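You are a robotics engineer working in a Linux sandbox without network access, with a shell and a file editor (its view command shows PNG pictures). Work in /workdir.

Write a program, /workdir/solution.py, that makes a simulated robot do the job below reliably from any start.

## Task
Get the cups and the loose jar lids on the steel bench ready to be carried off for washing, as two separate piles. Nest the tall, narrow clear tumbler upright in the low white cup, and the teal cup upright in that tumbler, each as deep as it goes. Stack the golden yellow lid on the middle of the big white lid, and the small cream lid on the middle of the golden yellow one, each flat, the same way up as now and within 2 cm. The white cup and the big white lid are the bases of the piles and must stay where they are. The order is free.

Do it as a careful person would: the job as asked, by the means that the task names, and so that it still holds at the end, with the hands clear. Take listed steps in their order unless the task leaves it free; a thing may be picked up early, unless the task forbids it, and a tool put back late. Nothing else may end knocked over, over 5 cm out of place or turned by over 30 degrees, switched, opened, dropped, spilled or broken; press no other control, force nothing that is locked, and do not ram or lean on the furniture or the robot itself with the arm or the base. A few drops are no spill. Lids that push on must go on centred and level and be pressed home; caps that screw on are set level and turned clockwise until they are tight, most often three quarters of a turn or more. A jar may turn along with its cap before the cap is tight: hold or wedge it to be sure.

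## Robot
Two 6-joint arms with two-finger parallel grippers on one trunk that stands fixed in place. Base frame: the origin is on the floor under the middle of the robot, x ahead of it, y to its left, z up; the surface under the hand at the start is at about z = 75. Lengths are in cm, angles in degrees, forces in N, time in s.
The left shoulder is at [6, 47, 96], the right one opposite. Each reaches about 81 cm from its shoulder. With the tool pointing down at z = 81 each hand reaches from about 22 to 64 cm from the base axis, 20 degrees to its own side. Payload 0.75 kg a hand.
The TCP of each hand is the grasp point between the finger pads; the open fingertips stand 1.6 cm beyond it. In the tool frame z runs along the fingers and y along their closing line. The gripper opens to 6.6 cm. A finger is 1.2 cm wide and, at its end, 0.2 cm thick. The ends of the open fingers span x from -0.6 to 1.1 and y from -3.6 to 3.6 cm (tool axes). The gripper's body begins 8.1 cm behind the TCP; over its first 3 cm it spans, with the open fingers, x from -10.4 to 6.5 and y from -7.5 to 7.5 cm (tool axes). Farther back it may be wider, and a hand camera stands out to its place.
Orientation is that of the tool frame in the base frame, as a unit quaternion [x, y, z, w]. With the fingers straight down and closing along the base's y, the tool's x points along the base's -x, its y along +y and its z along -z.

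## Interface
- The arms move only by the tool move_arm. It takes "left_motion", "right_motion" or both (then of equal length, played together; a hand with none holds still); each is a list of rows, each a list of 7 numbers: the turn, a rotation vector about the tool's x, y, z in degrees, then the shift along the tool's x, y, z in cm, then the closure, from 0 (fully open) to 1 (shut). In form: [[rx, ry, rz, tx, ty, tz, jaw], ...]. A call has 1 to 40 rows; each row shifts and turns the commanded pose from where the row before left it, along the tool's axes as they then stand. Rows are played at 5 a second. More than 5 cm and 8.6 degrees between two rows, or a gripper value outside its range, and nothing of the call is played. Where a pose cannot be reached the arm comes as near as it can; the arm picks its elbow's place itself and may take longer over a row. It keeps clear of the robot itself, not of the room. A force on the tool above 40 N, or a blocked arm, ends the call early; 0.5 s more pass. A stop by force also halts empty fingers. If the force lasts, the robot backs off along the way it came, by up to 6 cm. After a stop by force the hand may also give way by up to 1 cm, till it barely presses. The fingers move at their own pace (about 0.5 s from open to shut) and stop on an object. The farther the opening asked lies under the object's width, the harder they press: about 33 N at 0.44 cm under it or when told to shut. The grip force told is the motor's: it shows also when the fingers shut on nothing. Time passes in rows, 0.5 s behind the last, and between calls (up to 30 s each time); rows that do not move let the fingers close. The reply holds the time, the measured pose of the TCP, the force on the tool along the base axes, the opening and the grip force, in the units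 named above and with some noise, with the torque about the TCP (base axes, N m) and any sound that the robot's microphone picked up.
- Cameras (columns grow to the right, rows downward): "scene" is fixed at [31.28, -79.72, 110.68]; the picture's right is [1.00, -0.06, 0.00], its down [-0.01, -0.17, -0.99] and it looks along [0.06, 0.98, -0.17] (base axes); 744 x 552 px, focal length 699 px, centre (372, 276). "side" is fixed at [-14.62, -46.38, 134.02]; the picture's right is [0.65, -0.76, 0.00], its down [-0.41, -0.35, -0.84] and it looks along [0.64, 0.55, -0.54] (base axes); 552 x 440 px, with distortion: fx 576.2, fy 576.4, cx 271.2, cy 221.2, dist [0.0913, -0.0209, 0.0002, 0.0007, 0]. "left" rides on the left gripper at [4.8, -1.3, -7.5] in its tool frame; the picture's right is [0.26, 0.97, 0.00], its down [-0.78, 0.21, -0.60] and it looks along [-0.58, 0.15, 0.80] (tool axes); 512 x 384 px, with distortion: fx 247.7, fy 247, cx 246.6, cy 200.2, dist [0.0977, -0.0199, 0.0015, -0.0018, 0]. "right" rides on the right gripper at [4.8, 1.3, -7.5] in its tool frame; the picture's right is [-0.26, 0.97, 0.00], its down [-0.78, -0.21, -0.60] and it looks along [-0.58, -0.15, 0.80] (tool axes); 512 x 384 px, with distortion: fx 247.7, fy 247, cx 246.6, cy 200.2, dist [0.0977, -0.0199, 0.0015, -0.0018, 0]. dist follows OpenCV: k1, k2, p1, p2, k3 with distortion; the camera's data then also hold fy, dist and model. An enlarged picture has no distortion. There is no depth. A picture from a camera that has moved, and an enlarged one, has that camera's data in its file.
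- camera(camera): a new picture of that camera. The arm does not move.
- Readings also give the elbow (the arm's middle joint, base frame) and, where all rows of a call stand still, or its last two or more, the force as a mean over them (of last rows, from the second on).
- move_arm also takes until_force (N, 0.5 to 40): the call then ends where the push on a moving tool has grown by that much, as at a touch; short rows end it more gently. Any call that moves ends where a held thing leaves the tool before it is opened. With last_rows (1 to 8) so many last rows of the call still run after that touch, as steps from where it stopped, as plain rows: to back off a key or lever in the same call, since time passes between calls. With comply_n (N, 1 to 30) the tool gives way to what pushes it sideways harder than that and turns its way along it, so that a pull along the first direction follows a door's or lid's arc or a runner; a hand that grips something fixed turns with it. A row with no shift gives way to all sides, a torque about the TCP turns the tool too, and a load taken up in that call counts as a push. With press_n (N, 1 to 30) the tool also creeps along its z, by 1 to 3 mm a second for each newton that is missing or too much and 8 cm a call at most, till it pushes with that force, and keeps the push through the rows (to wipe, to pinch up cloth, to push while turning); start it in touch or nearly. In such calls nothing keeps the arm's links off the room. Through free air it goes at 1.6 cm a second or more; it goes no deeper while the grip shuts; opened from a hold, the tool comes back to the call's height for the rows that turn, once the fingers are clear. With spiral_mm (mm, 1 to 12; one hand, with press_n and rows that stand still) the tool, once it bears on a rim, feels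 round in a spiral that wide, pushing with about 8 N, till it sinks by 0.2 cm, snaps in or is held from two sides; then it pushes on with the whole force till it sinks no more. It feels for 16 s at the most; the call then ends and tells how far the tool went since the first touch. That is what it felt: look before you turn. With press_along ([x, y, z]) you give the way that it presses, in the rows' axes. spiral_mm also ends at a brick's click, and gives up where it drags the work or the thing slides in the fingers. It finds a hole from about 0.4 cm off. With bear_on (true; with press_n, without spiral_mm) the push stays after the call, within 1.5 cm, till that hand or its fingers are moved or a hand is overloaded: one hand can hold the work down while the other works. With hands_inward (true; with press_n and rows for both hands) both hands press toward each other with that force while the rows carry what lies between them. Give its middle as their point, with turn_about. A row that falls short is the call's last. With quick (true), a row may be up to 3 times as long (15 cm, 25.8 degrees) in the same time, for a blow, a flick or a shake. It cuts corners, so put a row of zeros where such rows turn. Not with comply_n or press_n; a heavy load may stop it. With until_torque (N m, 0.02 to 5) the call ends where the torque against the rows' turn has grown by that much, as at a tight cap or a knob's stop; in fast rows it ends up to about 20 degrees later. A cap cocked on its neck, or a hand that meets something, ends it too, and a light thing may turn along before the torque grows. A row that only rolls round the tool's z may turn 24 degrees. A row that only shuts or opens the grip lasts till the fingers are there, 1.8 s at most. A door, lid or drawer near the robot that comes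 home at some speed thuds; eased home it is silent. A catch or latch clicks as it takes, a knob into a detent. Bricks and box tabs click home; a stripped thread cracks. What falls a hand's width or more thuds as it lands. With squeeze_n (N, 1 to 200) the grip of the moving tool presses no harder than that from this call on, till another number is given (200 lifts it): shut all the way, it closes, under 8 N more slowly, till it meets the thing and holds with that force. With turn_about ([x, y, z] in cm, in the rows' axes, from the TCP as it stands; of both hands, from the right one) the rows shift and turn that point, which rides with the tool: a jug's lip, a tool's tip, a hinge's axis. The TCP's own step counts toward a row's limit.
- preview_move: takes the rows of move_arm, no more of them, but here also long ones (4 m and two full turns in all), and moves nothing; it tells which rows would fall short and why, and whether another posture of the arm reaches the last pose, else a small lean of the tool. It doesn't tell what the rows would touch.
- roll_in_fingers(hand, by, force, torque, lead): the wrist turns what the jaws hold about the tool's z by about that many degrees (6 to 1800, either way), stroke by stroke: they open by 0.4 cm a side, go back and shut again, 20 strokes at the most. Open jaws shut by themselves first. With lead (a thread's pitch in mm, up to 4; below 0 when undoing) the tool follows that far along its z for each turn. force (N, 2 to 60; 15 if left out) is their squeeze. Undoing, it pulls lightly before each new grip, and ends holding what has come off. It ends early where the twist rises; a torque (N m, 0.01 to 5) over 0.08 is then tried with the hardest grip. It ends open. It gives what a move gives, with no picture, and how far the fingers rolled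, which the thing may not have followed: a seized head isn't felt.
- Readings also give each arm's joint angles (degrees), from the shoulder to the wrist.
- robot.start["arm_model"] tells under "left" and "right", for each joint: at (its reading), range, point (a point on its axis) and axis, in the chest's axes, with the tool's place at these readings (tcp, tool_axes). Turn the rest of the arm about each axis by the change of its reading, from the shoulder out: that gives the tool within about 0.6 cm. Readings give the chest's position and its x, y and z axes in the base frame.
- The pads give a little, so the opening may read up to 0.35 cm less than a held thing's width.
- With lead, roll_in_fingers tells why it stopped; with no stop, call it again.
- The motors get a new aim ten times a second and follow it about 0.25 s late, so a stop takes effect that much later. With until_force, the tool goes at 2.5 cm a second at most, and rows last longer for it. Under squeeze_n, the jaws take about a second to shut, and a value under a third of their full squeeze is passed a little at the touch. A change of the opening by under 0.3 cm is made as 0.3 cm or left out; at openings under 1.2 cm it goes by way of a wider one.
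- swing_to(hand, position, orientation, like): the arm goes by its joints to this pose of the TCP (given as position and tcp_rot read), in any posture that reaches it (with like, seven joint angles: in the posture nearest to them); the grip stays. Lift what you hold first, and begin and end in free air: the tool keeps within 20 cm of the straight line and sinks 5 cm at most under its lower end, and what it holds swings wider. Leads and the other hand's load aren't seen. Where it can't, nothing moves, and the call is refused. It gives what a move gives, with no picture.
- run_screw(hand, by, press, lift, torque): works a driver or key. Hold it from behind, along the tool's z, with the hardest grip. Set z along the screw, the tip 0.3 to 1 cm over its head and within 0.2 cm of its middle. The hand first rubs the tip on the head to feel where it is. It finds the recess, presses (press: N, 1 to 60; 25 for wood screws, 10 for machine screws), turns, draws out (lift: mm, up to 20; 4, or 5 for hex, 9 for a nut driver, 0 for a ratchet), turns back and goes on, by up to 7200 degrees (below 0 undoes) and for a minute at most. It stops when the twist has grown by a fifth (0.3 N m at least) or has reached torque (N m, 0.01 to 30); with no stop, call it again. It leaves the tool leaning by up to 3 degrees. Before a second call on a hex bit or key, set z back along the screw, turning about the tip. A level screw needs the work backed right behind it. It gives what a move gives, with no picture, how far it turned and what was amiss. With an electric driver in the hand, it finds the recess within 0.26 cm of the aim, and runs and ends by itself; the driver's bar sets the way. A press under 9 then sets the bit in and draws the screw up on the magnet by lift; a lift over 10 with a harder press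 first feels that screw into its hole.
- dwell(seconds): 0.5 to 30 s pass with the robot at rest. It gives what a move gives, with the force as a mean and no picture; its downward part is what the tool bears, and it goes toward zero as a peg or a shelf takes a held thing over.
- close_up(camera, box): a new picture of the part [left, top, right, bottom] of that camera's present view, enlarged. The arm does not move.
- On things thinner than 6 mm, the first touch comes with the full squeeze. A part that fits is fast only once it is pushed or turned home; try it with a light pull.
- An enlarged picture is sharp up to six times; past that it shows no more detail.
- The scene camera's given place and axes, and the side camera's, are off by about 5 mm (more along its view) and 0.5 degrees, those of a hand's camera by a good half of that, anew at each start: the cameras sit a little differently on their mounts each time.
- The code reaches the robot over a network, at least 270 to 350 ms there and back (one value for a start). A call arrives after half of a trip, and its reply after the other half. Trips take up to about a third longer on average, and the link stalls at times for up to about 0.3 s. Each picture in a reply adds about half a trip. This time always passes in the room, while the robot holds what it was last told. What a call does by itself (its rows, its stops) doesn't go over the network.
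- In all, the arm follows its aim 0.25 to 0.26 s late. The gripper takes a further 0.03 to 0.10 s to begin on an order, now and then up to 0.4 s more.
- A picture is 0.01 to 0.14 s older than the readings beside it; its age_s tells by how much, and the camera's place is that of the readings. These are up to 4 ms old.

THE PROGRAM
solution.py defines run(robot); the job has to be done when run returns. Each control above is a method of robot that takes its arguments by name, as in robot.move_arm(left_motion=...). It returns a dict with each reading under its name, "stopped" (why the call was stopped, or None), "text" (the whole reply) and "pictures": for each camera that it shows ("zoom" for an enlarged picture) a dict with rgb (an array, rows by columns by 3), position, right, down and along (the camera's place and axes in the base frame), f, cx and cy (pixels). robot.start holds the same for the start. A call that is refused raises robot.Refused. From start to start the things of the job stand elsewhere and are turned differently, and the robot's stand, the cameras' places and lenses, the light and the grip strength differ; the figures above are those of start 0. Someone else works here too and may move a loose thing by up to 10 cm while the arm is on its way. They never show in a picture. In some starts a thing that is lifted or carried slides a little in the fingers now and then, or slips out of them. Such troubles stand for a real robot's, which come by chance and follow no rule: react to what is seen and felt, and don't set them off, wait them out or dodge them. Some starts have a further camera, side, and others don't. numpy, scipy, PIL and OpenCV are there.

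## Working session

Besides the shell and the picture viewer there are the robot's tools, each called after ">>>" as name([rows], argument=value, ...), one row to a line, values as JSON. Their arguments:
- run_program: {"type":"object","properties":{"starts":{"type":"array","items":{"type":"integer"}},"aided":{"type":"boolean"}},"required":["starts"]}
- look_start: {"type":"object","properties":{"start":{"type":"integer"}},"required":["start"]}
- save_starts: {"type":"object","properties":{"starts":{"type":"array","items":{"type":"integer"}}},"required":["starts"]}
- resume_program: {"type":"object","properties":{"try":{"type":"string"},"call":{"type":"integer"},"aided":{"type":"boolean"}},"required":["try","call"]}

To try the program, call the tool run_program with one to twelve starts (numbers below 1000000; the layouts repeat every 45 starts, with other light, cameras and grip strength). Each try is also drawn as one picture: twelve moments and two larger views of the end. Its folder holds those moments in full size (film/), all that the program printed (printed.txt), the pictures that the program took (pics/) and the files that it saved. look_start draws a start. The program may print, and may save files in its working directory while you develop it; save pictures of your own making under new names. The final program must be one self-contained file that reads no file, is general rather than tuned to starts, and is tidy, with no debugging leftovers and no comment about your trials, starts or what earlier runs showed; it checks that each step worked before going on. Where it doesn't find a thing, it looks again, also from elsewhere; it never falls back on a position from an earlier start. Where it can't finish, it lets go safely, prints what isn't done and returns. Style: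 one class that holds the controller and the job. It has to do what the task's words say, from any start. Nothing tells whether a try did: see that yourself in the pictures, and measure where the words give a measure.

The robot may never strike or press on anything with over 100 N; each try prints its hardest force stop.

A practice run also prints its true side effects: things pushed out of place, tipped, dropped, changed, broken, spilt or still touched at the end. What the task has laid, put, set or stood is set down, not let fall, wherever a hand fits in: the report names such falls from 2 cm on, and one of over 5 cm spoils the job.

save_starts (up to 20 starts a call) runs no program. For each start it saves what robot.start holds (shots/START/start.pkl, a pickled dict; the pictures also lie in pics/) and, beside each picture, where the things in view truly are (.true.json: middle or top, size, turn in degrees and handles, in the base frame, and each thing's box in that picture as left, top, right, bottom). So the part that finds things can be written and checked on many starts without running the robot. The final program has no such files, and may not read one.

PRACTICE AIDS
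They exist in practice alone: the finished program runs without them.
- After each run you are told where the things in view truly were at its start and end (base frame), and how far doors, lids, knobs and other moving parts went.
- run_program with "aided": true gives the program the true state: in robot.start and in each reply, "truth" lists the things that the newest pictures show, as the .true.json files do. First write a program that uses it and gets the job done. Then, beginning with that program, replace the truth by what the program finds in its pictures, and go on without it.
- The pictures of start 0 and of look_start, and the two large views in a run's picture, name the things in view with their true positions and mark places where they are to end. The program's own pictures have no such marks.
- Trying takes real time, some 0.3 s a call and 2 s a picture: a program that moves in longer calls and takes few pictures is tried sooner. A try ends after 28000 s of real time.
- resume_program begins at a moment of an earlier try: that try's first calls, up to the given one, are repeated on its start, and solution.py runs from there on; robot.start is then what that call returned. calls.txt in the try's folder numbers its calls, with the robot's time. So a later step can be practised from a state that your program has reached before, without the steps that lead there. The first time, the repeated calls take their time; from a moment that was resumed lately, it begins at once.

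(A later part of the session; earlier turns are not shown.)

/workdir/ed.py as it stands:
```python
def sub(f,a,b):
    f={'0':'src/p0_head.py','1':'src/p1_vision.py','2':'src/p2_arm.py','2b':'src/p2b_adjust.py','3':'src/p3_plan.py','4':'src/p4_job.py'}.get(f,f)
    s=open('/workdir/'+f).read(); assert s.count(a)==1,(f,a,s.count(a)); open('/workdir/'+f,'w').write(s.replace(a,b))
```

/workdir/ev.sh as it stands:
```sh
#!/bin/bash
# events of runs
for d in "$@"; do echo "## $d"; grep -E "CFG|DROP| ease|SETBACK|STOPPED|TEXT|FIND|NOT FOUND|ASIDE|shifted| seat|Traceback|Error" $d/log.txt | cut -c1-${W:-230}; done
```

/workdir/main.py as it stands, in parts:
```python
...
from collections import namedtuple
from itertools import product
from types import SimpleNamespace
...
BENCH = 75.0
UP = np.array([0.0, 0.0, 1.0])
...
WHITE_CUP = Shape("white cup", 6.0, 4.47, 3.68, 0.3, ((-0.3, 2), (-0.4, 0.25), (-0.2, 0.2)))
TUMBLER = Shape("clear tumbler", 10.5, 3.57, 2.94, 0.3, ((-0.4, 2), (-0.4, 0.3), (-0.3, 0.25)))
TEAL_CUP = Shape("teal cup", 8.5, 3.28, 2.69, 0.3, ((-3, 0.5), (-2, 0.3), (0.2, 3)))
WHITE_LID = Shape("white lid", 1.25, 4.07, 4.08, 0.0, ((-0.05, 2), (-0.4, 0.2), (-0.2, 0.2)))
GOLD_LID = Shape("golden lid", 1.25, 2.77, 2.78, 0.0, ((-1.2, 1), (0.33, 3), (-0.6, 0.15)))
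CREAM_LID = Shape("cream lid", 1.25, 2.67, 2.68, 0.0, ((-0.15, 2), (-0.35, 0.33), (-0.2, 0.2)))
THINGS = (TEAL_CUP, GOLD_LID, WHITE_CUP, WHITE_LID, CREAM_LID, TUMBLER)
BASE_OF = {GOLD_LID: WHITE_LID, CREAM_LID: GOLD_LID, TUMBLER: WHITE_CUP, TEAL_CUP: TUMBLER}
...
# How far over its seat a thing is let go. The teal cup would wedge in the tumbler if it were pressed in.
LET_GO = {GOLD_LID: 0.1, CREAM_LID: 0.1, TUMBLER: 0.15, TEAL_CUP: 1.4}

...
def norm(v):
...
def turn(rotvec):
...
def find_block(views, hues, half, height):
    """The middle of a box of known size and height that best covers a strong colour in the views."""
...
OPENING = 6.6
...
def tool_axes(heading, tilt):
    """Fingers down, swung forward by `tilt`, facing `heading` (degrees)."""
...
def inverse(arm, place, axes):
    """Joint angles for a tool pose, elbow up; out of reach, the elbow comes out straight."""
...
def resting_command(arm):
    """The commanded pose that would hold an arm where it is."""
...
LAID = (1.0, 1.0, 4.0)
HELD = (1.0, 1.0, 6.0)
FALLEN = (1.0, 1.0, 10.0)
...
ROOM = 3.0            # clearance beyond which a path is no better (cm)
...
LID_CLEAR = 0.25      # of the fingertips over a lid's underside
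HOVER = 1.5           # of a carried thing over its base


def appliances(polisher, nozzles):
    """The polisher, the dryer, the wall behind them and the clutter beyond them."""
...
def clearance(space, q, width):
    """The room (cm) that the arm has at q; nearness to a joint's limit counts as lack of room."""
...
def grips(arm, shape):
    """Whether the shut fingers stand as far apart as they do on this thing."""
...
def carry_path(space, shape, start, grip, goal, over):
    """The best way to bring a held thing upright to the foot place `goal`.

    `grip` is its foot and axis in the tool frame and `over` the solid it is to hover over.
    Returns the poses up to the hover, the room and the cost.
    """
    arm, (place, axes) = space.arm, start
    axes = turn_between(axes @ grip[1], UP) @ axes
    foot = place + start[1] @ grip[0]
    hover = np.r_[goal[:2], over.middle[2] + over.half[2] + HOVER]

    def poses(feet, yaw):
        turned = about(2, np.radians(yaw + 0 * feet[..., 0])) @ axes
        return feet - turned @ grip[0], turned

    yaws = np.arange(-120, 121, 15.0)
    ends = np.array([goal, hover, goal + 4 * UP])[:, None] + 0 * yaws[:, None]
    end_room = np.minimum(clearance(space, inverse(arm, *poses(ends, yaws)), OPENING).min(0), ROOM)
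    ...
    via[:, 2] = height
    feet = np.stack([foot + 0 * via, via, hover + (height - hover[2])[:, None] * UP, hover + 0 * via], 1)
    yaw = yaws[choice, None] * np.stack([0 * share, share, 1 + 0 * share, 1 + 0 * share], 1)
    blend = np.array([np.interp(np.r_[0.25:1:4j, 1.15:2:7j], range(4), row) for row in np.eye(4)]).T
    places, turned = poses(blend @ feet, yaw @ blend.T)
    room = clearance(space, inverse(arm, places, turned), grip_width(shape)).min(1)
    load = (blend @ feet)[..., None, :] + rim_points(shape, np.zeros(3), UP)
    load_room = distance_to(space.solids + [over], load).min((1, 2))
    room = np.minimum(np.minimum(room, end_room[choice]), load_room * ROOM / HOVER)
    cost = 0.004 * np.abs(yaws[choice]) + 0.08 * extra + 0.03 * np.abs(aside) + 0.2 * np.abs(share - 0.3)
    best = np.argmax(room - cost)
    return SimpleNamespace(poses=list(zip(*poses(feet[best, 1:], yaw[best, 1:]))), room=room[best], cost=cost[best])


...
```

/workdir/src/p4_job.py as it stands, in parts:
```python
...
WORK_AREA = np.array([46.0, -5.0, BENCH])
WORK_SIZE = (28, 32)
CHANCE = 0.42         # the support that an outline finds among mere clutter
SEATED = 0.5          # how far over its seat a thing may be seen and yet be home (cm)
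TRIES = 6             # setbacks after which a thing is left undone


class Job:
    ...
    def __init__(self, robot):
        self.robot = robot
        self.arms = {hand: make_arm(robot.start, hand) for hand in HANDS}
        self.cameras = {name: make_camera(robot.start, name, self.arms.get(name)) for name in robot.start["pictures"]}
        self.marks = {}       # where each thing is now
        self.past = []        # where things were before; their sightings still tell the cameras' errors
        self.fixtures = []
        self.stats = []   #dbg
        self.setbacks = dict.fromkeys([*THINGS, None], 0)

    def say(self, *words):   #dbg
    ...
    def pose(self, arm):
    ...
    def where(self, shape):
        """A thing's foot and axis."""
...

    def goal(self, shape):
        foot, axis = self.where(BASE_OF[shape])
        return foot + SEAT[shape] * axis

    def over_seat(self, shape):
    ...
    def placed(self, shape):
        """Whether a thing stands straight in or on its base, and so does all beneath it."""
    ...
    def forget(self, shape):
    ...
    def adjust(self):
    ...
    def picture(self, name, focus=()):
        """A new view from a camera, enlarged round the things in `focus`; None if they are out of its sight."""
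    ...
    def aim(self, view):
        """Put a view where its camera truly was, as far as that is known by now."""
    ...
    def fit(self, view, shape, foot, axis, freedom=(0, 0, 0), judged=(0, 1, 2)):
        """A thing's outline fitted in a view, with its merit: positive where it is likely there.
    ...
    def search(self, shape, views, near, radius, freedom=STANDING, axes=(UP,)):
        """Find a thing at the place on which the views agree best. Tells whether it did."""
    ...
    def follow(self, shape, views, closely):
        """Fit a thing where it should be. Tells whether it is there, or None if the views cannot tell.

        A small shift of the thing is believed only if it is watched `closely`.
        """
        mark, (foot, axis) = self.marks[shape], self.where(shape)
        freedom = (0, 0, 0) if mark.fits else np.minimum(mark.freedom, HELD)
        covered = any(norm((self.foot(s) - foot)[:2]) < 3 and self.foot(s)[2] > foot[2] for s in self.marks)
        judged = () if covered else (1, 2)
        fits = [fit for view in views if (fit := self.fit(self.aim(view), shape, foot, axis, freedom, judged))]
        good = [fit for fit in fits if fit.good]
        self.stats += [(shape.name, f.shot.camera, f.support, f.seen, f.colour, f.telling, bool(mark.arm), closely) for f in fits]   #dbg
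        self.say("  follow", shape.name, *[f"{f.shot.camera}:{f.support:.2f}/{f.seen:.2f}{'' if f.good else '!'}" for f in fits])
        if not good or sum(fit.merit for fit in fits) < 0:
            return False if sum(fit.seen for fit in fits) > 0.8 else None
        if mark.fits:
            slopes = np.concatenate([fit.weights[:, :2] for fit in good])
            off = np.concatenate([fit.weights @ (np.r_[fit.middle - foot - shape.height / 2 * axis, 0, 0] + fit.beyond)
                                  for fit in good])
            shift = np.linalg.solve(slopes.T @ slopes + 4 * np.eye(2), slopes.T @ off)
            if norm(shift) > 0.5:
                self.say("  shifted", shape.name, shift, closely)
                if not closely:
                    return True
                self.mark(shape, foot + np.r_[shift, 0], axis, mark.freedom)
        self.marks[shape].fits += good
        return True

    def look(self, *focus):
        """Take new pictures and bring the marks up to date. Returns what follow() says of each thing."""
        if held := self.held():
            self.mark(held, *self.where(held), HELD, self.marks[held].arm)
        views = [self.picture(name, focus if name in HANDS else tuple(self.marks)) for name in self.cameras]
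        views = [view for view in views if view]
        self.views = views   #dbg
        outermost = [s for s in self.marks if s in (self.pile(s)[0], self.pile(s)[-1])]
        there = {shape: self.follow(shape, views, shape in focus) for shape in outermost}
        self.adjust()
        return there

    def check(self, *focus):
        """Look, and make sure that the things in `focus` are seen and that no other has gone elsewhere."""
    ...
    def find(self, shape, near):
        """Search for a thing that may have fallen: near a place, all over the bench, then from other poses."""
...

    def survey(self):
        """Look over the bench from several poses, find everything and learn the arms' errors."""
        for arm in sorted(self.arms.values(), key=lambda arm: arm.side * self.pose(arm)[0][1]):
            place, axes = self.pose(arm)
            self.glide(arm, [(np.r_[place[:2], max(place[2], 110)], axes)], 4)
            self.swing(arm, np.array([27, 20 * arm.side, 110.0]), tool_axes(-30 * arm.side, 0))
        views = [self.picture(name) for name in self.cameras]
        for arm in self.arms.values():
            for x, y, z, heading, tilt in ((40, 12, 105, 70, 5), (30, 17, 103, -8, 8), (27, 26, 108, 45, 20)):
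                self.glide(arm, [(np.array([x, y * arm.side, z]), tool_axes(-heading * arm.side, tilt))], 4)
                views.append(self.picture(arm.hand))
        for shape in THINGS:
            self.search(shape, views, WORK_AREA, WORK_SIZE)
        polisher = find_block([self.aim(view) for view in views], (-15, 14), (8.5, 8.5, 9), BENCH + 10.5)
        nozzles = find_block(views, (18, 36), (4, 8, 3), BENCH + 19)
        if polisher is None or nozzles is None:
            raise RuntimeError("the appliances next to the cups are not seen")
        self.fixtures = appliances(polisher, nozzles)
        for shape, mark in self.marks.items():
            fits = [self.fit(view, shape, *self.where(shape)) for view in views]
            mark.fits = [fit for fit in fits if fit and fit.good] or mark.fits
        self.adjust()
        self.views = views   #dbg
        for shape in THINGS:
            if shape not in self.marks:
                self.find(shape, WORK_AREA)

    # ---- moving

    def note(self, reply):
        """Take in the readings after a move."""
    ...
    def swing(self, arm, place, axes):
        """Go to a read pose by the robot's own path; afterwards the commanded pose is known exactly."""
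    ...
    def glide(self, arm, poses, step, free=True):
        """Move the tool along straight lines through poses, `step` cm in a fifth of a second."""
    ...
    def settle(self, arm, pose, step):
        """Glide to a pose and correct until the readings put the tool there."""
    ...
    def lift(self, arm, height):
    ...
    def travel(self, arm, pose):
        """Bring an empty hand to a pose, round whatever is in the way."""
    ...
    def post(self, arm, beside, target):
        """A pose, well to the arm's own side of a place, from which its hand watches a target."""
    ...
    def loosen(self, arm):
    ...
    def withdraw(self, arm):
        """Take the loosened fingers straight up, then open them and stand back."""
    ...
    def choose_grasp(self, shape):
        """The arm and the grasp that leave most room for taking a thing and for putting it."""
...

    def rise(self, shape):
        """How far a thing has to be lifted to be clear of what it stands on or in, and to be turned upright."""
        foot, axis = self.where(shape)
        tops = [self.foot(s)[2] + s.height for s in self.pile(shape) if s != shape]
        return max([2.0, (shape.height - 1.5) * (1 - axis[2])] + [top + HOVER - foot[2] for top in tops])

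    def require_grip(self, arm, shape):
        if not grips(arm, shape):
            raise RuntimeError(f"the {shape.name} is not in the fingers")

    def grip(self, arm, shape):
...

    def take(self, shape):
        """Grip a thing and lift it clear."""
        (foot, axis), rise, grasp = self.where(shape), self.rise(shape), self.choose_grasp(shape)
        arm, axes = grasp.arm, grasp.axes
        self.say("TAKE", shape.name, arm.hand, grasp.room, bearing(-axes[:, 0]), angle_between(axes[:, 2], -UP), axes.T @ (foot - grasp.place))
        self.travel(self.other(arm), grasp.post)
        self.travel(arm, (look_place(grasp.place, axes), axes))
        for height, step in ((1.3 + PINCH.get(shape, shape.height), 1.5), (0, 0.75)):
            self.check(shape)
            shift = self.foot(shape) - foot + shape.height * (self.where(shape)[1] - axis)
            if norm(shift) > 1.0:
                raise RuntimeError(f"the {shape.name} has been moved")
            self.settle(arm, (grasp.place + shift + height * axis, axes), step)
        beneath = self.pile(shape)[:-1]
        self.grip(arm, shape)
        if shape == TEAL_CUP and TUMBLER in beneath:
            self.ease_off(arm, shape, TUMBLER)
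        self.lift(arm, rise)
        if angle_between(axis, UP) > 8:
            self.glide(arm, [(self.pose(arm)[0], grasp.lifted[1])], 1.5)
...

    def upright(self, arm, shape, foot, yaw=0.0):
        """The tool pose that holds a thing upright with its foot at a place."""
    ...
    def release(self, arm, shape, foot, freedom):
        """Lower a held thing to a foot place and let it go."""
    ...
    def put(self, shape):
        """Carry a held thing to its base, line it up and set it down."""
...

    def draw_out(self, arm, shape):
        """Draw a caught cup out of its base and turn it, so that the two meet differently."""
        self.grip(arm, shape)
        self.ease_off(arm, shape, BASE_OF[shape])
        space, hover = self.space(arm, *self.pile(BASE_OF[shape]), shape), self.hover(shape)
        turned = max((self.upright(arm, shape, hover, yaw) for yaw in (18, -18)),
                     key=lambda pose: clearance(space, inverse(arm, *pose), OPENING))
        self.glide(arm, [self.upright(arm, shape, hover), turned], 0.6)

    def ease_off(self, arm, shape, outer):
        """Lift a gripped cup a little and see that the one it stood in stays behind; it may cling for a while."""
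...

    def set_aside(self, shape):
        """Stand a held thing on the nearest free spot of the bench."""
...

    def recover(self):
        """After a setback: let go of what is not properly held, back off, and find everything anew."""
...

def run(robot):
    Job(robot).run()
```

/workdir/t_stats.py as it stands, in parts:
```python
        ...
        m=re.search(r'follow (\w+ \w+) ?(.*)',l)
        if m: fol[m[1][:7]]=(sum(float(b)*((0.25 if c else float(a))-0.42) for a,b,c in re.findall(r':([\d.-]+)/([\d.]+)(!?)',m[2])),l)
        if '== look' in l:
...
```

```bash
cd /workdir && python3 - <<'EOF'
from ed import sub
sub('0','TEAL_CUP: 1.4}','TEAL_CUP: 1.6}')
# hover by kind
sub('3','''HOVER = 1.5           # of a carried thing over its base
''','''HOVER = {GOLD_LID: 1.5, CREAM_LID: 1.5, TUMBLER: 2.8, TEAL_CUP: 2.8}   # of a carried thing, which may slide, over others
''')
sub('3','over.half[2] + HOVER]','over.half[2] + HOVER[shape]]')
sub('3','load_room * ROOM / HOVER)','load_room * ROOM / HOVER[shape])')

sub('4','''    def goal(self, shape):''','''    def under(self, shape):
        """The things that a thing stands or hovers on or in."""
        offsets = {s: self.foot(s) - self.foot(shape) for s in self.marks}
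        return [s for s, off in offsets.items() if off[2] < -0.2 and norm(off[:2]) < s.r_top + shape.r_foot]

    def ground(self, shape):
        """The height of the highest thing under a thing."""
        return max([BENCH] + [self.foot(s)[2] + s.height for s in self.under(shape)])

    def nested(self, shape):
        """Whether a thing is the teal cup, well down in the tumbler."""
        return shape == TEAL_CUP and TUMBLER in self.under(shape) and self.over_seat(shape) < 4

    def goal(self, shape):''')
sub('4','''        covered = any(norm((self.foot(s) - foot)[:2]) < 3 and self.foot(s)[2] > foot[2] for s in self.marks)
        judged = () if covered else (1, 2)
''','''        covered = self.nested(shape) or any(shape in self.under(s) for s in self.marks)
        judged = () if covered else (1, 2)
''')
sub('4','''    def look(self, *focus):''','''    def follow_slide(self, shape, views):
        """Fit a held thing that has slid or swung far in the fingers. Tells what follow() does."""
        arm, (foot, axis) = self.marks[shape].arm, self.where(shape)
        place, axes = self.pose(arm)
        swings = turn(np.radians([0, -12, 12, -24, 24])[:, None] * axes[:, 1])
        guesses = [(place + swing @ (foot - place) - drop * UP, swing @ axis) for swing in swings for drop in (0, 1.5)]
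        merits = [sum(fit.merit for view in views if (fit := self.fit(view, shape, *guess, HELD, (1, 2))))
                  for guess in guesses]
        self.say("SLIDE", shape.name, np.array(merits))
        if max(merits) < 0.2:
            return False
        self.mark(shape, *guesses[np.argmax(merits)], HELD, arm)
        return self.follow(shape, views, True)

    def look(self, *focus):''')
sub('4','''for shape in outermost}
        self.adjust()''','''for shape in outermost}
        if held and not there[held]:
            there[held] = self.follow_slide(held, views)
        self.adjust()''')

s=open('src/p4_job.py').read()
a=s.index('    def survey(self):'); b=s.index('    # ---- moving')
s=s[:a]+'''    def find_missing(self, last_seen):
        for shape in (WHITE_CUP, WHITE_LID, *BASE_OF):
            if shape not in self.marks:
                self.find(shape, last_seen.get(shape, WORK_AREA))

    def survey(self):
        """Look over the bench from several poses, find everything and learn the arms' errors."""
        for arm in sorted(self.arms.values(), key=lambda arm: arm.side * self.pose(arm)[0][1]):
            place, axes = self.pose(arm)
            self.glide(arm, [(np.r_[place[:2], max(place[2], 110)], axes)], 4)
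            self.swing(arm, np.array([27, 20 * arm.side, 110.0]), tool_axes(-30 * arm.side, 0))
        views = [self.picture(name) for name in self.cameras]
        for poses in SURVEY_ROUNDS:
            for arm, (x, y, z, heading, tilt) in product(self.arms.values(), poses):
                self.glide(arm, [(np.array([x, y * arm.side, z]), tool_axes(-heading * arm.side, tilt))], 4)
                views.append(self.picture(arm.hand))
            for shape in THINGS:
                if shape not in self.marks:
                    self.search(shape, views, WORK_AREA, WORK_SIZE)
            polisher = find_block([self.aim(view) for view in views], (-15, 14), (8.5, 8.5, 9), BENCH + 10.5)
            nozzles = find_block(views, (18, 36), (4, 8, 3), BENCH + 19)
            if polisher is not None and nozzles is not None and len(self.marks) == len(THINGS):
                break
        if polisher is None or nozzles is None:
            raise RuntimeError("the appliances next to the cups are not seen")
        self.fixtures = appliances(polisher, nozzles)
        for shape, mark in self.marks.items():
            fits = [self.fit(view, shape, *self.where(shape)) for view in views]
            mark.fits = [fit for fit in fits if fit and fit.good] or mark.fits
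        self.adjust()
        self.views = views   #dbg
        self.find_missing({})

'''+s[b:]

a=s.index('    def rise(self, shape):'); b=s.index('    def require_grip')
s=s[:a]+'''    def rise(self, shape):
        """How far a thing has to be lifted to be clear of what it stands on or in, and to be turned upright."""
        foot, axis = self.where(shape)
        return max(0.0, self.ground(shape) + HOVER[shape] + 0.3 - foot[2], (shape.height - 1.5) * (1 - axis[2]))

'''+s[b:]

a=s.index('    def draw_out(self, arm, shape):'); b=s.index('    def set_aside(self, shape):')
s=s[:a]+'''    def draw_out(self, arm, shape):
        """Draw a caught cup out of its base and turn it, so that the two meet differently."""
        self.grip(arm, shape)
        self.lift_clear(arm, shape)
        space = self.space(arm, *self.under(shape), shape)
        turned = [self.upright(arm, shape, self.foot(shape), yaw) for yaw in (18, -18)]
        self.glide(arm, [max(turned, key=lambda pose: clearance(space, inverse(arm, *pose), OPENING))], 1.5)

'''+s[b:]

a=s.index('    def recover(self):'); b=s.index('def run(robot):')
s=s[:a]+'''    def back_off(self):
        """Lift what is properly held, let go of anything else and take the fingers away."""
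        if (shape := self.held()) and not grips(self.marks[shape].arm, shape):
            self.forget(shape)
        for arm in self.arms.values():
            if (shape := self.held()) and self.marks[shape].arm is arm:
                self.lift_clear(arm, shape)
            elif arm.closure or self.pose(arm)[0][2] < 100:
                if arm.closure:
                    self.loosen(arm)
                self.withdraw(arm)
                self.swing(arm, *resting_command(arm))

    def recover(self):
        """After a setback: back off, and find anew whatever is no longer where it was."""
        last_seen = {shape: self.foot(shape) for shape in self.marks}
        self.back_off()
        there = self.look()
        for pile in [self.pile(shape) for shape in self.marks if shape != self.held()]:
            if there.get(pile[-1]) is False:
                for shape in pile if there.get(pile[0]) is False else pile[-1:]:
                    self.forget(shape)
        self.find_missing(last_seen)

    def next_thing(self):
        """The first thing that is not in place yet and can be put there."""
        ready = (shape for shape, base in BASE_OF.items() if self.fixtures and shape in self.marks and self.placed(base))
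        return next((shape for shape in ready if not self.placed(shape) and self.setbacks[shape] < TRIES), None)

    def step(self):
        """Do the next thing that is to be done. Tells whether a last look has shown that there is none."""
        shape, held = self.next_thing(), self.held()
        if held and held == shape:
            self.put(held)
        elif held:
            self.set_aside(held)
        elif shape:
            self.take(self.pile(shape)[-1])
        else:
            middle = np.mean([self.foot(s) for s in self.marks] or [WORK_AREA], 0)
            for arm in self.arms.values():
                self.travel(arm, self.post(arm, middle, middle))
            self.find_missing({})
            self.check(*[s for s in self.marks if self.pile(s)[-1] == s])
        return not (shape or held or self.next_thing())

    def give_up(self):
        """Put down right where it is whatever is still held, and take the hands away."""
        if shape := self.held():
            arm, spot = self.marks[shape].arm, np.r_[self.foot(shape)[:2], self.ground(shape)]
            with suppress(*self.troubles):
                self.release(arm, shape, spot, FALLEN)
            self.forget(shape)
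        with suppress(*self.troubles):
            self.back_off()

    def run(self):
        upset = False
        while self.setbacks[None] < 3:
            try:
                if not self.fixtures:
                    self.survey()
                elif upset:
                    self.recover()
                upset = False
                if self.step():
                    break
            except self.troubles as trouble:
                print(f"Setback: {trouble}.")
                self.say("SETBACK", trouble, "" if isinstance(trouble, RuntimeError) else __import__("traceback").format_exc())
                self.setbacks[self.next_thing()] += 1
                upset = True
        else:
            self.give_up()
        for shape, base in BASE_OF.items():
            if not self.placed(shape):
                print(f"Not done: the {shape.name} is not seen in its place with the {base.name}.")
            elif self.over_seat(shape) > SEATED:
                print(f"Not done: the {shape.name} sits {self.over_seat(shape):.1f} cm too high.")


'''+s[b:]
open('src/p4_job.py','w').write(s)

sub('4','''    def take(self, shape):''','''    def ease_off(self, arm, shape):
        """Lift a nested cup a little and see that its base, which may cling for a while, stays behind."""
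        base = BASE_OF[shape]
        (place, axes), foot, rest = self.pose(arm), self.foot(shape), self.foot(base)
        self.settle(arm, (place + 1.2 * UP, axes), 0.4)
        for _ in range(8):
            self.note(self.robot.dwell(seconds=3))
            self.mark(base, rest + 0.5 * UP, UP, LAID)
            seen = self.look(shape, base)[base]
            self.say(" ease", seen, self.foot(base) - rest)
            if seen and self.foot(base)[2] < rest[2] + SEATED:
                return
        self.mark(base, rest, UP, LAID)
        self.release(arm, shape, foot, LAID)
        raise RuntimeError(f"the {base.name} clings to the {shape.name}")

    def lift_clear(self, arm, shape):
        if self.nested(shape):
            self.ease_off(arm, shape)
        self.lift(arm, self.rise(shape))

    def take(self, shape):''')
sub('4','''        beneath = self.pile(shape)[:-1]
        self.grip(arm, shape)
        if shape == TEAL_CUP and TUMBLER in beneath:
            self.ease_off(arm, shape, TUMBLER)
        self.lift(arm, rise)
''','''        self.grip(arm, shape)
        self.lift_clear(arm, shape)
''')
sub('4','''(foot, axis), rise, grasp = self.where(shape), self.rise(shape), self.choose_grasp(shape)''','''(foot, axis), grasp = self.where(shape), self.choose_grasp(shape)''')
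sub('4','''        self.robot = robot
''','''        self.robot = robot
        self.troubles = (RuntimeError, ValueError, LookupError, cv2.error, robot.Refused)
''')
sub('4','''WORK_SIZE = (28, 32)
''','''WORK_SIZE = (28, 32)
SURVEY_ROUNDS = (     # x, y to the hand's own side, z, heading inward, tilt
    ((40, 12, 105, 70, 5), (30, 17, 103, -8, 8), (27, 26, 108, 45, 20)),
    ((32, 14, 108, 20, 10), (30, 20, 110, -25, 35), (30, 26, 110, 15, 35)))
''')
sub('0','''from itertools import product''','''from contextlib import suppress
from itertools import product''')
sub('ev.sh','CFG|DROP|','DROP|SLIDE|')
sub('t_stats.py',"((0.25 if c else float(a))-0.42)","((0.25 if c and float(a)>0.5 else float(a))-0.42)")
EOF
cat > dev_cfg.py <<'EOF'
# start -> options; drop = (name, share of the carry, tilt, dz[, tool axis])
CFG={
 90:dict(cups=True,drop=('teal',0.45,0,0)),
 91:dict(cups=True,drop=('teal',0.75,0,0)),
 92:dict(cups=True,drop=('tumbler',0.7,0,0)),
 93:dict(cups=True,drop=('teal',0.3,40,0)),
 94:dict(cups=True,drop=('tumbler',0.25,35,2)),
 95:dict(lids=True,drop=('golden',0.75,0,0)),
 96:dict(lids=True,drop=('cream',0.8,0,0)),
 97:dict(noside=True),
}
EOF
python3 build.py && python3 -c "import dev"
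```

```text
(no output)
```

>>> run_program(starts=[90,91,92,93,94,95,96,97], aided=true)

```text
start 90: the program ran to its end; ended at 229 s after 136 calls; force stops 0; side effects: none; picture: runs/017_start90/film.png
truly, at the start (base frame, cm): tooth glass middle [50.1, -22.7, 80.3], turned -96.0 degrees; weighing cup middle [36.0, -15.4, 78.0], turned 20.0 degrees; rinsing cup middle [58.1, -7.3, 79.3], turned 14.0 degrees; day cream lid middle [44.0, 0.0, 75.6], turned 90.0 degrees; night cream lid middle [32.0, 2.0, 75.6], turned 90.0 degrees; eye balm lid middle [40.0, 10.0, 75.6], turned 90.0 degrees; shoe polisher switch middle [48.5, 23.0, 85.0], slid to 0.0 (shut 0.0, open 2.2); polishing brush middle [58.0, 4.3, 87.0], turned to -0.0 degrees (shut 0.0, open 360.0); shoe polisher middle [58.0, 19.0, 85.0], turned -90.0 degrees
truly, at the end (base frame, cm): tooth glass middle [35.9, -15.5, 80.7], turned -104.0 degrees; weighing cup middle [36.0, -15.4, 78.0], turned 20.0 degrees; rinsing cup middle [35.9, -15.5, 83.0], turned 35.0 degrees; day cream lid middle [44.0, 0.0, 75.6], turned 90.0 degrees; night cream lid middle [32.0, 2.0, 75.6], turned 90.0 degrees; eye balm lid middle [40.0, 10.0, 75.6], turned 90.0 degrees; left ankle boot middle [32.0, 52.0, 84.3], turned 90.0 degrees; shoe polisher middle [58.0, 19.0, 85.0], turned -90.0 degrees; shoe dryer middle [48.5, -42.0, 87.5], turned -90.0 degrees; shoe dryer start button middle [59.7, -52.0, 89.0], slid to -0.0 (shut 0.0, open 0.3); polishing brush middle [58.0, 4.3, 87.0], turned to -0.0 degrees (shut 0.0, open 360.0)
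truly, parts that move: shoe polisher switch slides from 0 (shut) to 22 (open) mm: 0 at the start, 0 to 0 on the way, 0 at the end; polishing brush turns from 0 (shut) to 360 (open) degrees: -0 at the start, -0 to -0 on the way, -0 at the end; shoe dryer start button slides from 0 (shut) to 3 (open) mm: -0 at the start, -0 to -0 on the way, -0 at the end; dehumidifier switch slides from 0 (shut) to 20 (open) mm: 0 at the start, 0 to 0 on the way, 0 at the end
Setback: dev drop.
Not done: the golden lid is not seen in its place with the white lid.
Not done: the cream lid is not seen in its place with the golden lid.

start 91: the program ran to its end; ended at 234 s after 111 calls; force stops 0; side effects: rinse cup tipped; picture: runs/017_start91/film.png
truly, at the start (base frame, cm): tooth glass middle [43.5, -16.0, 80.3], turned 180.0 degrees; weighing cup middle [30.5, -8.4, 78.0], turned -92.0 degrees; rinsing cup middle [54.4, -6.8, 79.3], turned 118.0 degrees; day cream lid middle [49.0, 5.0, 75.6], turned 90.0 degrees; night cream lid middle [37.0, 7.0, 75.6], turned 90.0 degrees; eye balm lid middle [45.0, 15.0, 75.6], turned 90.0 degrees; shoe polisher switch middle [53.5, 28.0, 85.0], slid to 0.0 (shut 0.0, open 2.2); polishing brush middle [63.0, 9.3, 87.0], turned to -0.0 degrees (shut 0.0, open 360.0); shoe dryer middle [53.5, -37.0, 87.5], turned -90.0 degrees
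truly, at the end (base frame, cm): tooth glass middle [30.6, -8.4, 80.7], turned -176.0 degrees; weighing cup middle [30.5, -8.4, 78.0], turned -92.0 degrees; rinsing cup middle [45.2, -2.0, 78.0], turned -87.0 degrees; day cream lid middle [49.0, 5.0, 75.6], turned 90.0 degrees; night cream lid middle [37.0, 7.0, 75.6], turned 90.0 degrees; eye balm lid middle [45.0, 15.0, 75.6], turned 90.0 degrees; shoe polisher switch middle [53.5, 28.0, 85.0], slid to 0.0 (shut 0.0, open 2.2); left ankle boot middle [37.0, 57.0, 84.3], turned 90.0 degrees; shoe polisher middle [63.0, 24.0, 85.0], turned -90.0 degrees; shoe dryer middle [53.5, -37.0, 87.5], turned -90.0 degrees; shoe dryer start button middle [64.7, -47.0, 89.0], slid to -0.0 (shut 0.0, open 0.3)
truly, parts that move: shoe polisher switch slides from 0 (shut) to 22 (open) mm: 0 at the start, 0 to 0 on the way, 0 at the end; polishing brush turns from 0 (shut) to 360 (open) degrees: -0 at the start, -0 to -0 on the way, -0 at the end; shoe dryer start button slides from 0 (shut) to 3 (open) mm: -0 at the start, -0 to -0 on the way, -0 at the end
Setback: dev drop.
Setback: there is no room to take the teal cup.
Setback: there is no room to take the teal cup.
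Setback: there is no room to take the teal cup.
Setback: there is no room to take the teal cup.
Setback: there is no room to take the teal cup.
Not done: the golden lid is not seen in its place with the white lid.
Not done: the cream lid is not seen in its place with the golden lid.
Not done: the teal cup is not seen in its place with the clear tumbler.

start 92: the program ran to its end; ended at 221 s after 119 calls; force stops 0; side effects: none; picture: runs/017_start92/film.png
truly, at the start (base frame, cm): tooth glass middle [47.8, -20.5, 80.3], turned -179.0 degrees; weighing cup middle [32.7, -18.3, 78.0], turned 70.0 degrees; rinsing cup middle [60.6, -21.2, 79.3], turned -69.0 degrees; day cream lid middle [49.0, -5.0, 75.6], turned 90.0 degrees; night cream lid middle [37.0, -3.0, 75.6], turned 90.0 degrees; eye balm lid middle [45.0, 5.0, 75.6], turned 90.0 degrees; shoe polisher switch middle [53.5, 18.0, 85.0], slid to 0.0 (shut 0.0, open 2.2); polishing brush middle [63.0, -0.7, 87.0], turned to -0.0 degrees (shut 0.0, open 360.0); shoe polisher middle [63.0, 14.0, 85.0], turned -90.0 degrees; left ankle boot middle [37.0, 47.0, 84.3], turned 90.0 degrees
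truly, at the end (base frame, cm): tooth glass middle [32.6, -18.2, 80.7], turned 158.0 degrees; weighing cup middle [32.6, -18.2, 78.0], turned 70.0 degrees; rinsing cup middle [32.6, -18.2, 83.0], turned -89.0 degrees; day cream lid middle [49.0, -5.0, 75.6], turned 90.0 degrees; night cream lid middle [37.0, -3.0, 75.6], turned 90.0 degrees; eye balm lid middle [45.0, 5.0, 75.6], turned 90.0 degrees; shoe polisher switch middle [53.5, 18.0, 85.0], slid to 0.0 (shut 0.0, open 2.2); left ankle boot middle [37.0, 47.0, 84.3], turned 90.0 degrees; dehumidifier switch middle [56.5, 50.0, 108.0], slid to 0.0 (shut 0.0, open 2.0); shoe polisher middle [63.0, 14.0, 85.0], turned -90.0 degrees; shoe dryer middle [53.5, -47.0, 87.5], turned -90.0 degrees
truly, parts that move: shoe polisher switch slides from 0 (shut) to 22 (open) mm: 0 at the start, 0 to 0 on the way, 0 at the end; polishing brush turns from 0 (shut) to 360 (open) degrees: -0 at the start, -0 to -0 on the way, -0 at the end; dehumidifier switch slides from 0 (shut) to 20 (open) mm: 0 at the start, 0 to 0 on the way, 0 at the end; shoe dryer start button slides from 0 (shut) to 3 (open) mm: -0 at the start, -0 to -0 on the way, -0 at the end
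Setback: the clear tumbler is not seen where it should be.
Setback: dev drop.
Not done: the golden lid is not seen in its place with the white lid.
Not done: the cream lid is not seen in its place with the golden lid.

start 93: the program ran to its end; ended at 271 s after 154 calls; force stops 0; side effects: none; picture: runs/017_start93/film.png
truly, at the start (base frame, cm): tooth glass middle [51.8, -20.0, 80.3], turned -91.0 degrees; weighing cup middle [30.3, -17.3, 78.0], turned -22.0 degrees; rinsing cup middle [44.2, -10.6, 79.3], turned 171.0 degrees; day cream lid middle [44.0, 0.0, 75.6], turned 90.0 degrees; night cream lid middle [32.0, 2.0, 75.6], turned 90.0 degrees; eye balm lid middle [40.0, 10.0, 75.6], turned 90.0 degrees; shoe dryer middle [48.5, -42.0, 87.5], turned -90.0 degrees; shoe polisher switch middle [48.5, 23.0, 85.0], slid to 0.0 (shut 0.0, open 2.2); polishing brush middle [58.0, 4.3, 87.0], turned to -0.0 degrees (shut 0.0, open 360.0); shoe polisher middle [58.0, 19.0, 85.0], turned -90.0 degrees
truly, at the end (base frame, cm): tooth glass middle [30.2, -17.3, 80.7], turned -93.0 degrees; weighing cup middle [30.3, -17.3, 78.0], turned -22.0 degrees; rinsing cup middle [30.2, -17.3, 82.9], turned 160.0 degrees; day cream lid middle [44.0, 0.0, 75.6], turned 90.0 degrees; night cream lid middle [32.0, 2.0, 75.6], turned 90.0 degrees; eye balm lid middle [40.0, 10.0, 75.6], turned 90.0 degrees; shoe polisher switch middle [48.5, 23.0, 85.0], slid to 0.0 (shut 0.0, open 2.2); shoe polisher middle [58.0, 19.0, 85.0], turned -90.0 degrees; left ankle boot middle [32.0, 52.0, 84.3], turned 90.0 degrees; shoe dryer middle [48.5, -42.0, 87.5], turned -90.0 degrees; shoe dryer start button middle [59.7, -52.0, 89.0], slid to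 -0.0 (shut 0.0, open 0.3); polishing brush middle [58.0, 4.3, 87.0], turned to -0.0 degrees (shut 0.0, open 360.0)
truly, parts that move: shoe polisher switch slides from 0 (shut) to 22 (open) mm: 0 at the start, 0 to 0 on the way, 0 at the end; polishing brush turns from 0 (shut) to 360 (open) degrees: -0 at the start, -0 to -0 on the way, -0 at the end; dehumidifier switch slides from 0 (shut) to 20 (open) mm: 0 at the start, 0 to 0 on the way, 0 at the end; shoe dryer start button slides from 0 (shut) to 3 (open) mm: -0 at the start, -0 to -0 on the way, -0 at the end
Setback: dev drop.
Not done: the golden lid is not seen in its place with the white lid.
Not done: the cream lid is not seen in its place with the golden lid.

start 94: the program ran to its end; ended at 392 s after 150 calls; force stops 0; side effects: none; picture: runs/017_start94/film.png
truly, at the start (base frame, cm): tooth glass middle [43.7, -9.0, 80.3], turned 145.0 degrees; weighing cup middle [29.8, -19.7, 78.0], turned 33.0 degrees; rinsing cup middle [57.0, -10.9, 79.3], turned -79.0 degrees; day cream lid middle [44.0, 0.0, 75.6], turned 90.0 degrees; night cream lid middle [32.0, 2.0, 75.6], turned 90.0 degrees; eye balm lid middle [40.0, 10.0, 75.6], turned 90.0 degrees; shoe polisher switch middle [48.5, 23.0, 85.0], slid to 0.0 (shut 0.0, open 2.2); polishing brush middle [58.0, 4.3, 87.0], turned to -0.0 degrees (shut 0.0, open 360.0); shoe polisher middle [58.0, 19.0, 85.0], turned -90.0 degrees
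truly, at the end (base frame, cm): tooth glass middle [29.2, -19.6, 80.7], turned 139.0 degrees; weighing cup middle [29.1, -19.9, 78.0], turned 29.0 degrees; rinsing cup middle [29.2, -19.6, 83.0], turned -74.0 degrees; day cream lid middle [44.0, 0.0, 75.6], turned 90.0 degrees; night cream lid middle [32.0, 2.0, 75.6], turned 90.0 degrees; eye balm lid middle [40.0, 10.0, 75.6], turned 90.0 degrees; shoe polisher switch middle [48.5, 23.0, 85.0], slid to 0.0 (shut 0.0, open 2.2); shoe polisher middle [58.0, 19.0, 85.0], turned -90.0 degrees; left ankle boot middle [32.0, 52.0, 84.3], turned 90.0 degrees; shoe dryer middle [48.5, -42.0, 87.5], turned -90.0 degrees; polishing brush middle [58.0, 4.3, 87.0], turned to -0.0 degrees (shut 0.0, open 360.0); dehumidifier switch middle [51.5, 55.0, 108.0], slid to 0.0 (shut 0.0, open 2.0); shoe dryer start button middle [59.7, -52.0, 89.0], slid to -0.0 (shut 0.0, open 0.3)
truly, parts that move: shoe polisher switch slides from 0 (shut) to 22 (open) mm: 0 at the start, 0 to 0 on the way, 0 at the end; polishing brush turns from 0 (shut) to 360 (open) degrees: -0 at the start, -0 to -0 on the way, -0 at the end; shoe dryer start button slides from 0 (shut) to 3 (open) mm: -0 at the start, -0 to -0 on the way, -0 at the end; dehumidifier switch slides from 0 (shut) to 20 (open) mm: 0 at the start, 0 to 0 on the way, 0 at the end
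Setback: dev drop.
Not done: the golden lid is not seen in its place with the white lid.
Not done: the cream lid is not seen in its place with the golden lid.

start 95: the program ran to its end; ended at 232 s after 129 calls; force stops 0; side effects: none; picture: runs/017_start95/film.png
truly, at the start (base frame, cm): tooth glass middle [49.8, -21.2, 80.3], turned 175.0 degrees; weighing cup middle [33.3, -18.4, 78.0], turned -152.0 degrees; rinsing cup middle [55.6, -10.1, 79.3], turned 134.0 degrees; day cream lid middle [44.0, 0.0, 75.6], turned 90.0 degrees; night cream lid middle [32.0, 2.0, 75.6], turned 90.0 degrees; eye balm lid middle [40.0, 10.0, 75.6], turned 90.0 degrees; shoe polisher switch middle [48.5, 23.0, 85.0], slid to 0.0 (shut 0.0, open 2.2); polishing brush middle [58.0, 4.3, 87.0], turned to -0.0 degrees (shut 0.0, open 360.0); shoe polisher middle [58.0, 19.0, 85.0], turned -90.0 degrees
truly, at the end (base frame, cm): tooth glass middle [49.8, -21.2, 80.3], turned 175.0 degrees; weighing cup middle [33.3, -18.4, 78.0], turned -152.0 degrees; rinsing cup middle [55.6, -10.1, 79.3], turned 134.0 degrees; day cream lid middle [32.2, 2.2, 76.9], turned 91.0 degrees; night cream lid middle [32.2, 2.3, 75.6], turned 90.0 degrees; eye balm lid middle [32.3, 2.2, 78.2], turned 74.0 degrees; shoe polisher switch middle [48.5, 23.0, 85.0], slid to 0.0 (shut 0.0, open 2.2); shoe polisher middle [58.0, 19.0, 85.0], turned -90.0 degrees; shoe dryer middle [48.5, -42.0, 87.5], turned -90.0 degrees; left ankle boot middle [32.0, 52.0, 84.3], turned 90.0 degrees; polishing brush middle [58.0, 4.3, 87.0], turned to -0.0 degrees (shut 0.0, open 360.0)
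truly, parts that move: shoe polisher switch slides from 0 (shut) to 22 (open) mm: 0 at the start, 0 to 0 on the way, 0 at the end; polishing brush turns from 0 (shut) to 360 (open) degrees: -0 at the start, -0 to -0 on the way, -0 at the end
Setback: dev drop.
Not done: the clear tumbler is not seen in its place with the white cup.
Not done: the teal cup is not seen in its place with the clear tumbler.

start 96: the program ran to its end; ended at 418 s after 171 calls; force stops 0; side effects: none; picture: runs/017_start96/film.png
truly, at the start (base frame, cm): tooth glass middle [51.2, -21.8, 80.3], turned 35.0 degrees; weighing cup middle [33.8, -16.2, 78.0], turned -5.0 degrees; rinsing cup middle [47.6, -12.4, 79.3], turned -1.0 degrees; day cream lid middle [44.0, 0.0, 75.6], turned 90.0 degrees; night cream lid middle [32.0, 2.0, 75.6], turned 90.0 degrees; eye balm lid middle [40.0, 10.0, 75.6], turned 90.0 degrees; shoe dryer middle [48.5, -42.0, 87.5], turned -90.0 degrees; shoe dryer start button middle [59.7, -52.0, 89.0], slid to -0.0 (shut 0.0, open 0.3); shoe polisher switch middle [48.5, 23.0, 85.0], slid to 0.0 (shut 0.0, open 2.2); polishing brush middle [58.0, 4.3, 87.0], turned to -0.0 degrees (shut 0.0, open 360.0); shoe polisher middle [58.0, 19.0, 85.0], turned -90.0 degrees
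truly, at the end (base frame, cm): tooth glass middle [51.2, -21.8, 80.3], turned 35.0 degrees; weighing cup middle [33.8, -16.2, 78.0], turned -5.0 degrees; rinsing cup middle [47.6, -12.4, 79.3], turned -1.0 degrees; day cream lid middle [32.1, 1.9, 76.9], turned 90.0 degrees; night cream lid middle [32.0, 2.0, 75.6], turned 90.0 degrees; eye balm lid middle [32.1, 1.9, 78.2], turned 89.0 degrees; shoe polisher switch middle [48.5, 23.0, 85.0], slid to 0.0 (shut 0.0, open 2.2); shoe polisher middle [58.0, 19.0, 85.0], turned -90.0 degrees; left ankle boot middle [32.0, 52.0, 84.3], turned 90.0 degrees; shoe dryer middle [48.5, -42.0, 87.5], turned -90.0 degrees; polishing brush middle [58.0, 4.3, 87.0], turned to -0.0 degrees (shut 0.0, open 360.0); shoe dryer start button middle [59.7, -52.0, 89.0], slid to -0.0 (shut 0.0, open 0.3)
truly, parts that move: shoe dryer start button slides from 0 (shut) to 3 (open) mm: -0 at the start, -0 to -0 on the way, -0 at the end; shoe polisher switch slides from 0 (shut) to 22 (open) mm: 0 at the start, 0 to 0 on the way, 0 at the end; polishing brush turns from 0 (shut) to 360 (open) degrees: -0 at the start, -0 to -0 on the way, -0 at the end
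Setback: dev drop.
Not done: the clear tumbler is not seen in its place with the white cup.
Not done: the teal cup is not seen in its place with the clear tumbler.

start 97: the program ran to its end; ended at 338 s after 192 calls; force stops 0; side effects: none; picture: runs/017_start97/film.png
truly, at the start (base frame, cm): tooth glass middle [62.0, -15.6, 80.3], turned 79.0 degrees; weighing cup middle [30.9, -16.8, 78.0], turned 94.0 degrees; rinsing cup middle [62.2, -4.6, 79.3], turned 91.0 degrees; day cream lid middle [49.0, 5.0, 75.6], turned 90.0 degrees; night cream lid middle [37.0, 7.0, 75.6], turned 90.0 degrees; eye balm lid middle [45.0, 15.0, 75.6], turned 90.0 degrees; shoe polisher switch middle [53.5, 28.0, 85.0], slid to 0.0 (shut 0.0, open 2.2); polishing brush middle [63.0, 9.3, 87.0], turned to -0.0 degrees (shut 0.0, open 360.0); shoe dryer middle [53.5, -37.0, 87.5], turned -90.0 degrees; shoe polisher middle [63.0, 24.0, 85.0], turned -90.0 degrees; shoe dryer start button middle [64.7, -47.0, 89.0], slid to -0.0 (shut 0.0, open 0.3)
truly, at the end (base frame, cm): tooth glass middle [31.0, -16.9, 80.7], turned 91.0 degrees; weighing cup middle [30.9, -16.8, 78.0], turned 94.0 degrees; rinsing cup middle [31.0, -16.9, 83.0], turned 95.0 degrees; day cream lid middle [36.9, 6.9, 76.9], turned 93.0 degrees; night cream lid middle [37.0, 7.0, 75.6], turned 90.0 degrees; eye balm lid middle [36.8, 7.0, 78.2], turned 73.0 degrees; shoe polisher switch middle [53.5, 28.0, 85.0], slid to 0.0 (shut 0.0, open 2.2); left ankle boot middle [37.0, 57.0, 84.3], turned 90.0 degrees; shoe polisher middle [63.0, 24.0, 85.0], turned -90.0 degrees; shoe dryer middle [53.5, -37.0, 87.5], turned -90.0 degrees; shoe dryer start button middle [64.7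, -47.0, 89.0], slid to -0.0 (shut 0.0, open 0.3); polishing brush middle [63.0, 9.3, 87.0], turned to -0.0 degrees (shut 0.0, open 360.0); left trainer middle [43.0, -65.0, 81.0], turned 180.0 degrees
truly, parts that move: shoe polisher switch slides from 0 (shut) to 22 (open) mm: 0 at the start, 0 to 0 on the way, 0 at the end; polishing brush turns from 0 (shut) to 360 (open) degrees: -0 at the start, -0 to -0 on the way, -0 at the end; shoe dryer start button slides from 0 (shut) to 3 (open) mm: -0 at the start, -0 to -0 on the way, -0 at the end
Setback: a move was stopped: stopped in row 7 (right hand): the held thing left the tool; the commanded pose is now the measured one.
Setback: the teal cup is not seen where it should be.
```

```bash
cd /workdir; ./ev.sh runs/017*
```

```text
## runs/017_start90
 75   145 DROP teal cup [ 51.91 -10.26  88.55] [0.01 0.01 1.  ]
 76   147 TEXT ['heard: thud']
 77   148 SETBACK dev drop 
 89   156 FIND teal cup [ 52.04 -10.27  75.01] {'name': 'rinsing cup', 'centre': [51.5, -10.2, 79.3], 'size': [6.6, 6.3, 8.5], 'yaw': 21.0, 'tilt': 0, 'foot_top_z': [75.0, 83.5]}
124   208  seat -0.04
## runs/017_start91
 71   143 DROP teal cup [37.43 -7.79 88.6 ] [-0. -0.  1.]
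 72   144 TEXT ['heard: thud']
 73   146 SETBACK dev drop 
 85   153 FIND teal cup [40.79 -1.53 77.73] {'name': 'rinsing cup', 'centre': [45.2, -2.0, 78.0], 'size': [6.6, 6.3, 8.5], 'yaw': -87.0, 'tilt': 88, 'foot_top_z': [73.7, 82.2]}
 85   153 SETBACK there is no room to take the teal cup 
 89   153 SETBACK there is no room to take the teal cup 
 93   153 SETBACK there is no room to take the teal cup 
 97   153 SETBACK there is no room to take the teal cup 
101   153 SETBACK there is no room to take the teal cup 
## runs/017_start92
 26    72 SETBACK the clear tumbler is not seen where it should be 
 37    82 FIND clear tumbler [ 52.28 -29.07  75.03] {'name': 'tooth glass', 'centre': [51.9, -28.9, 80.3], 'size': [7.2, 6.8, 10.5], 'yaw': 179.0, 'tilt': 0, 'foot_top_z': [75.0, 85.5]}
 55   119 DROP clear tumbler [ 38.86 -22.03  83.47] [0. 0. 1.]
 57   122 SETBACK dev drop 
107   198  seat 0.01
## runs/017_start93
 72   146 TEXT ['right hand out of reach, approached as far as the arm can: row 9 (row 9: joint 5 at its end (1 is at the shoulder); short by 0.3 cm and 2.0 degrees)']
 72   146 DROP teal cup [ 37.61 -14.65  85.57] [0.45 0.27 0.85]
 73   148 TEXT ['heard: thud']
 74   149 SETBACK dev drop 
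 86   157 FIND teal cup [ 38.56 -15.24  74.97] {'name': 'rinsing cup', 'centre': [38.5, -15.2, 79.3], 'size': [6.6, 6.3, 8.5], 'yaw': 177.0, 'tilt': 0, 'foot_top_z': [75.0, 83.5]}
116   208  seat 1.19
124   220  ease True [-0.22 -0.04  0.99]
129   228  ease True [-0.26  0.01 -0.03]
142   248  seat -0.05
## runs/017_start94
 40    99 TEXT ['right hand out of reach, approached as far as the arm can: row 8 (row 8: joint 5 at its end (1 is at the shoulder); short by 0.9 cm and 4.0 degrees)']
 40    99 DROP clear tumbler [ 39.58 -15.3   83.22] [0.23 0.41 0.88]
 42   104 SETBACK dev drop 
 50   112   shifted white cup [-0.64 -0.14] False
 66   219 FIND clear tumbler [ 39.18 -18.53  77.82] {'name': 'tooth glass', 'centre': [37.1, -23.1, 78.9], 'size': [7.2, 6.8, 10.5], 'yaw': 154.0, 'tilt': 79, 'foot_top_z': [73.2, 84.6]}
 72   260   shifted white cup [-0.7  -0.28] False
 77   266   shifted white cup [-0.63 -0.19] False
 86   286   shifted white cup [-0.61 -0.21] False
 91   294   shifted white cup [-0.63 -0.18] True
138   367  seat -0.03
## runs/017_start95
 41    97 DROP golden lid [34.46  1.6  77.59] [ 0. -0.  1.]
 43    99 SETBACK dev drop 
 55   106 FIND golden lid [35.21  0.21 76.11] {'name': 'day cream lid', 'centre': [35.9, 0.0, 76.8], 'size': [5.6, 5.6, 1.3], 'yaw': 89.0, 'tilt': 27, 'foot_top_z': [74.5, 79.1]}
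## runs/017_start96
 74   153 DROP cream lid [33.52  2.93 78.99] [ 0.   -0.01  1.  ]
 76   156 SETBACK dev drop 
106   274 NOT FOUND golden lid
106   274 FIND golden lid None {'name': 'day cream lid', 'centre': [32.1, 1.9, 76.9], 'size': [5.6, 5.6, 1.3], 'yaw': 90.0, 'tilt': 0, 'foot_top_z': [76.3, 77.6]}
110   274 FIND cream lid [33.38  2.79 77.58] {'name': 'eye balm lid', 'centre': [33.0, 2.9, 78.2], 'size': [5.4, 5.4, 1.3], 'yaw': 89.0, 'tilt': 0, 'foot_top_z': [77.6, 78.9]}
128   346 FIND golden lid [32.51  2.04 75.98] {'name': 'day cream lid', 'centre': [32.1, 1.9, 76.9], 'size': [5.6, 5.6, 1.3], 'yaw': 90.0, 'tilt': 0, 'foot_top_z': [76.3, 77.6]}
## runs/017_start97
 91   181 STOPPED [('clear tumbler', array([ 54.34, -16.21,  82.58]))] None stopped in row 7 (right hand): the held thing left the tool; the commanded pose is now the measured one
 91   181 SETBACK a move was stopped: stopped in row 7 (right hand): the held thing left the tool; the commanded pose is now the measured one 
101   188 FIND clear tumbler [ 53.51 -13.49  75.01] {'name': 'tooth glass', 'centre': [53.4, -13.0, 80.3], 'size': [7.2, 6.8, 10.5], 'yaw': 87.0, 'tilt': 0, 'foot_top_z': [75.0, 85.5]}
140   254 SETBACK the teal cup is not seen where it should be 
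149   262 FIND teal cup [ 66.72 -12.01  74.98] {'name': 'rinsing cup', 'centre': [66.7, -11.3, 79.3], 'size': [6.6, 6.3, 8.5], 'yaw': 92.0, 'tilt': 0, 'foot_top_z': [75.0, 83.5]}
182   316  seat 0.03
```

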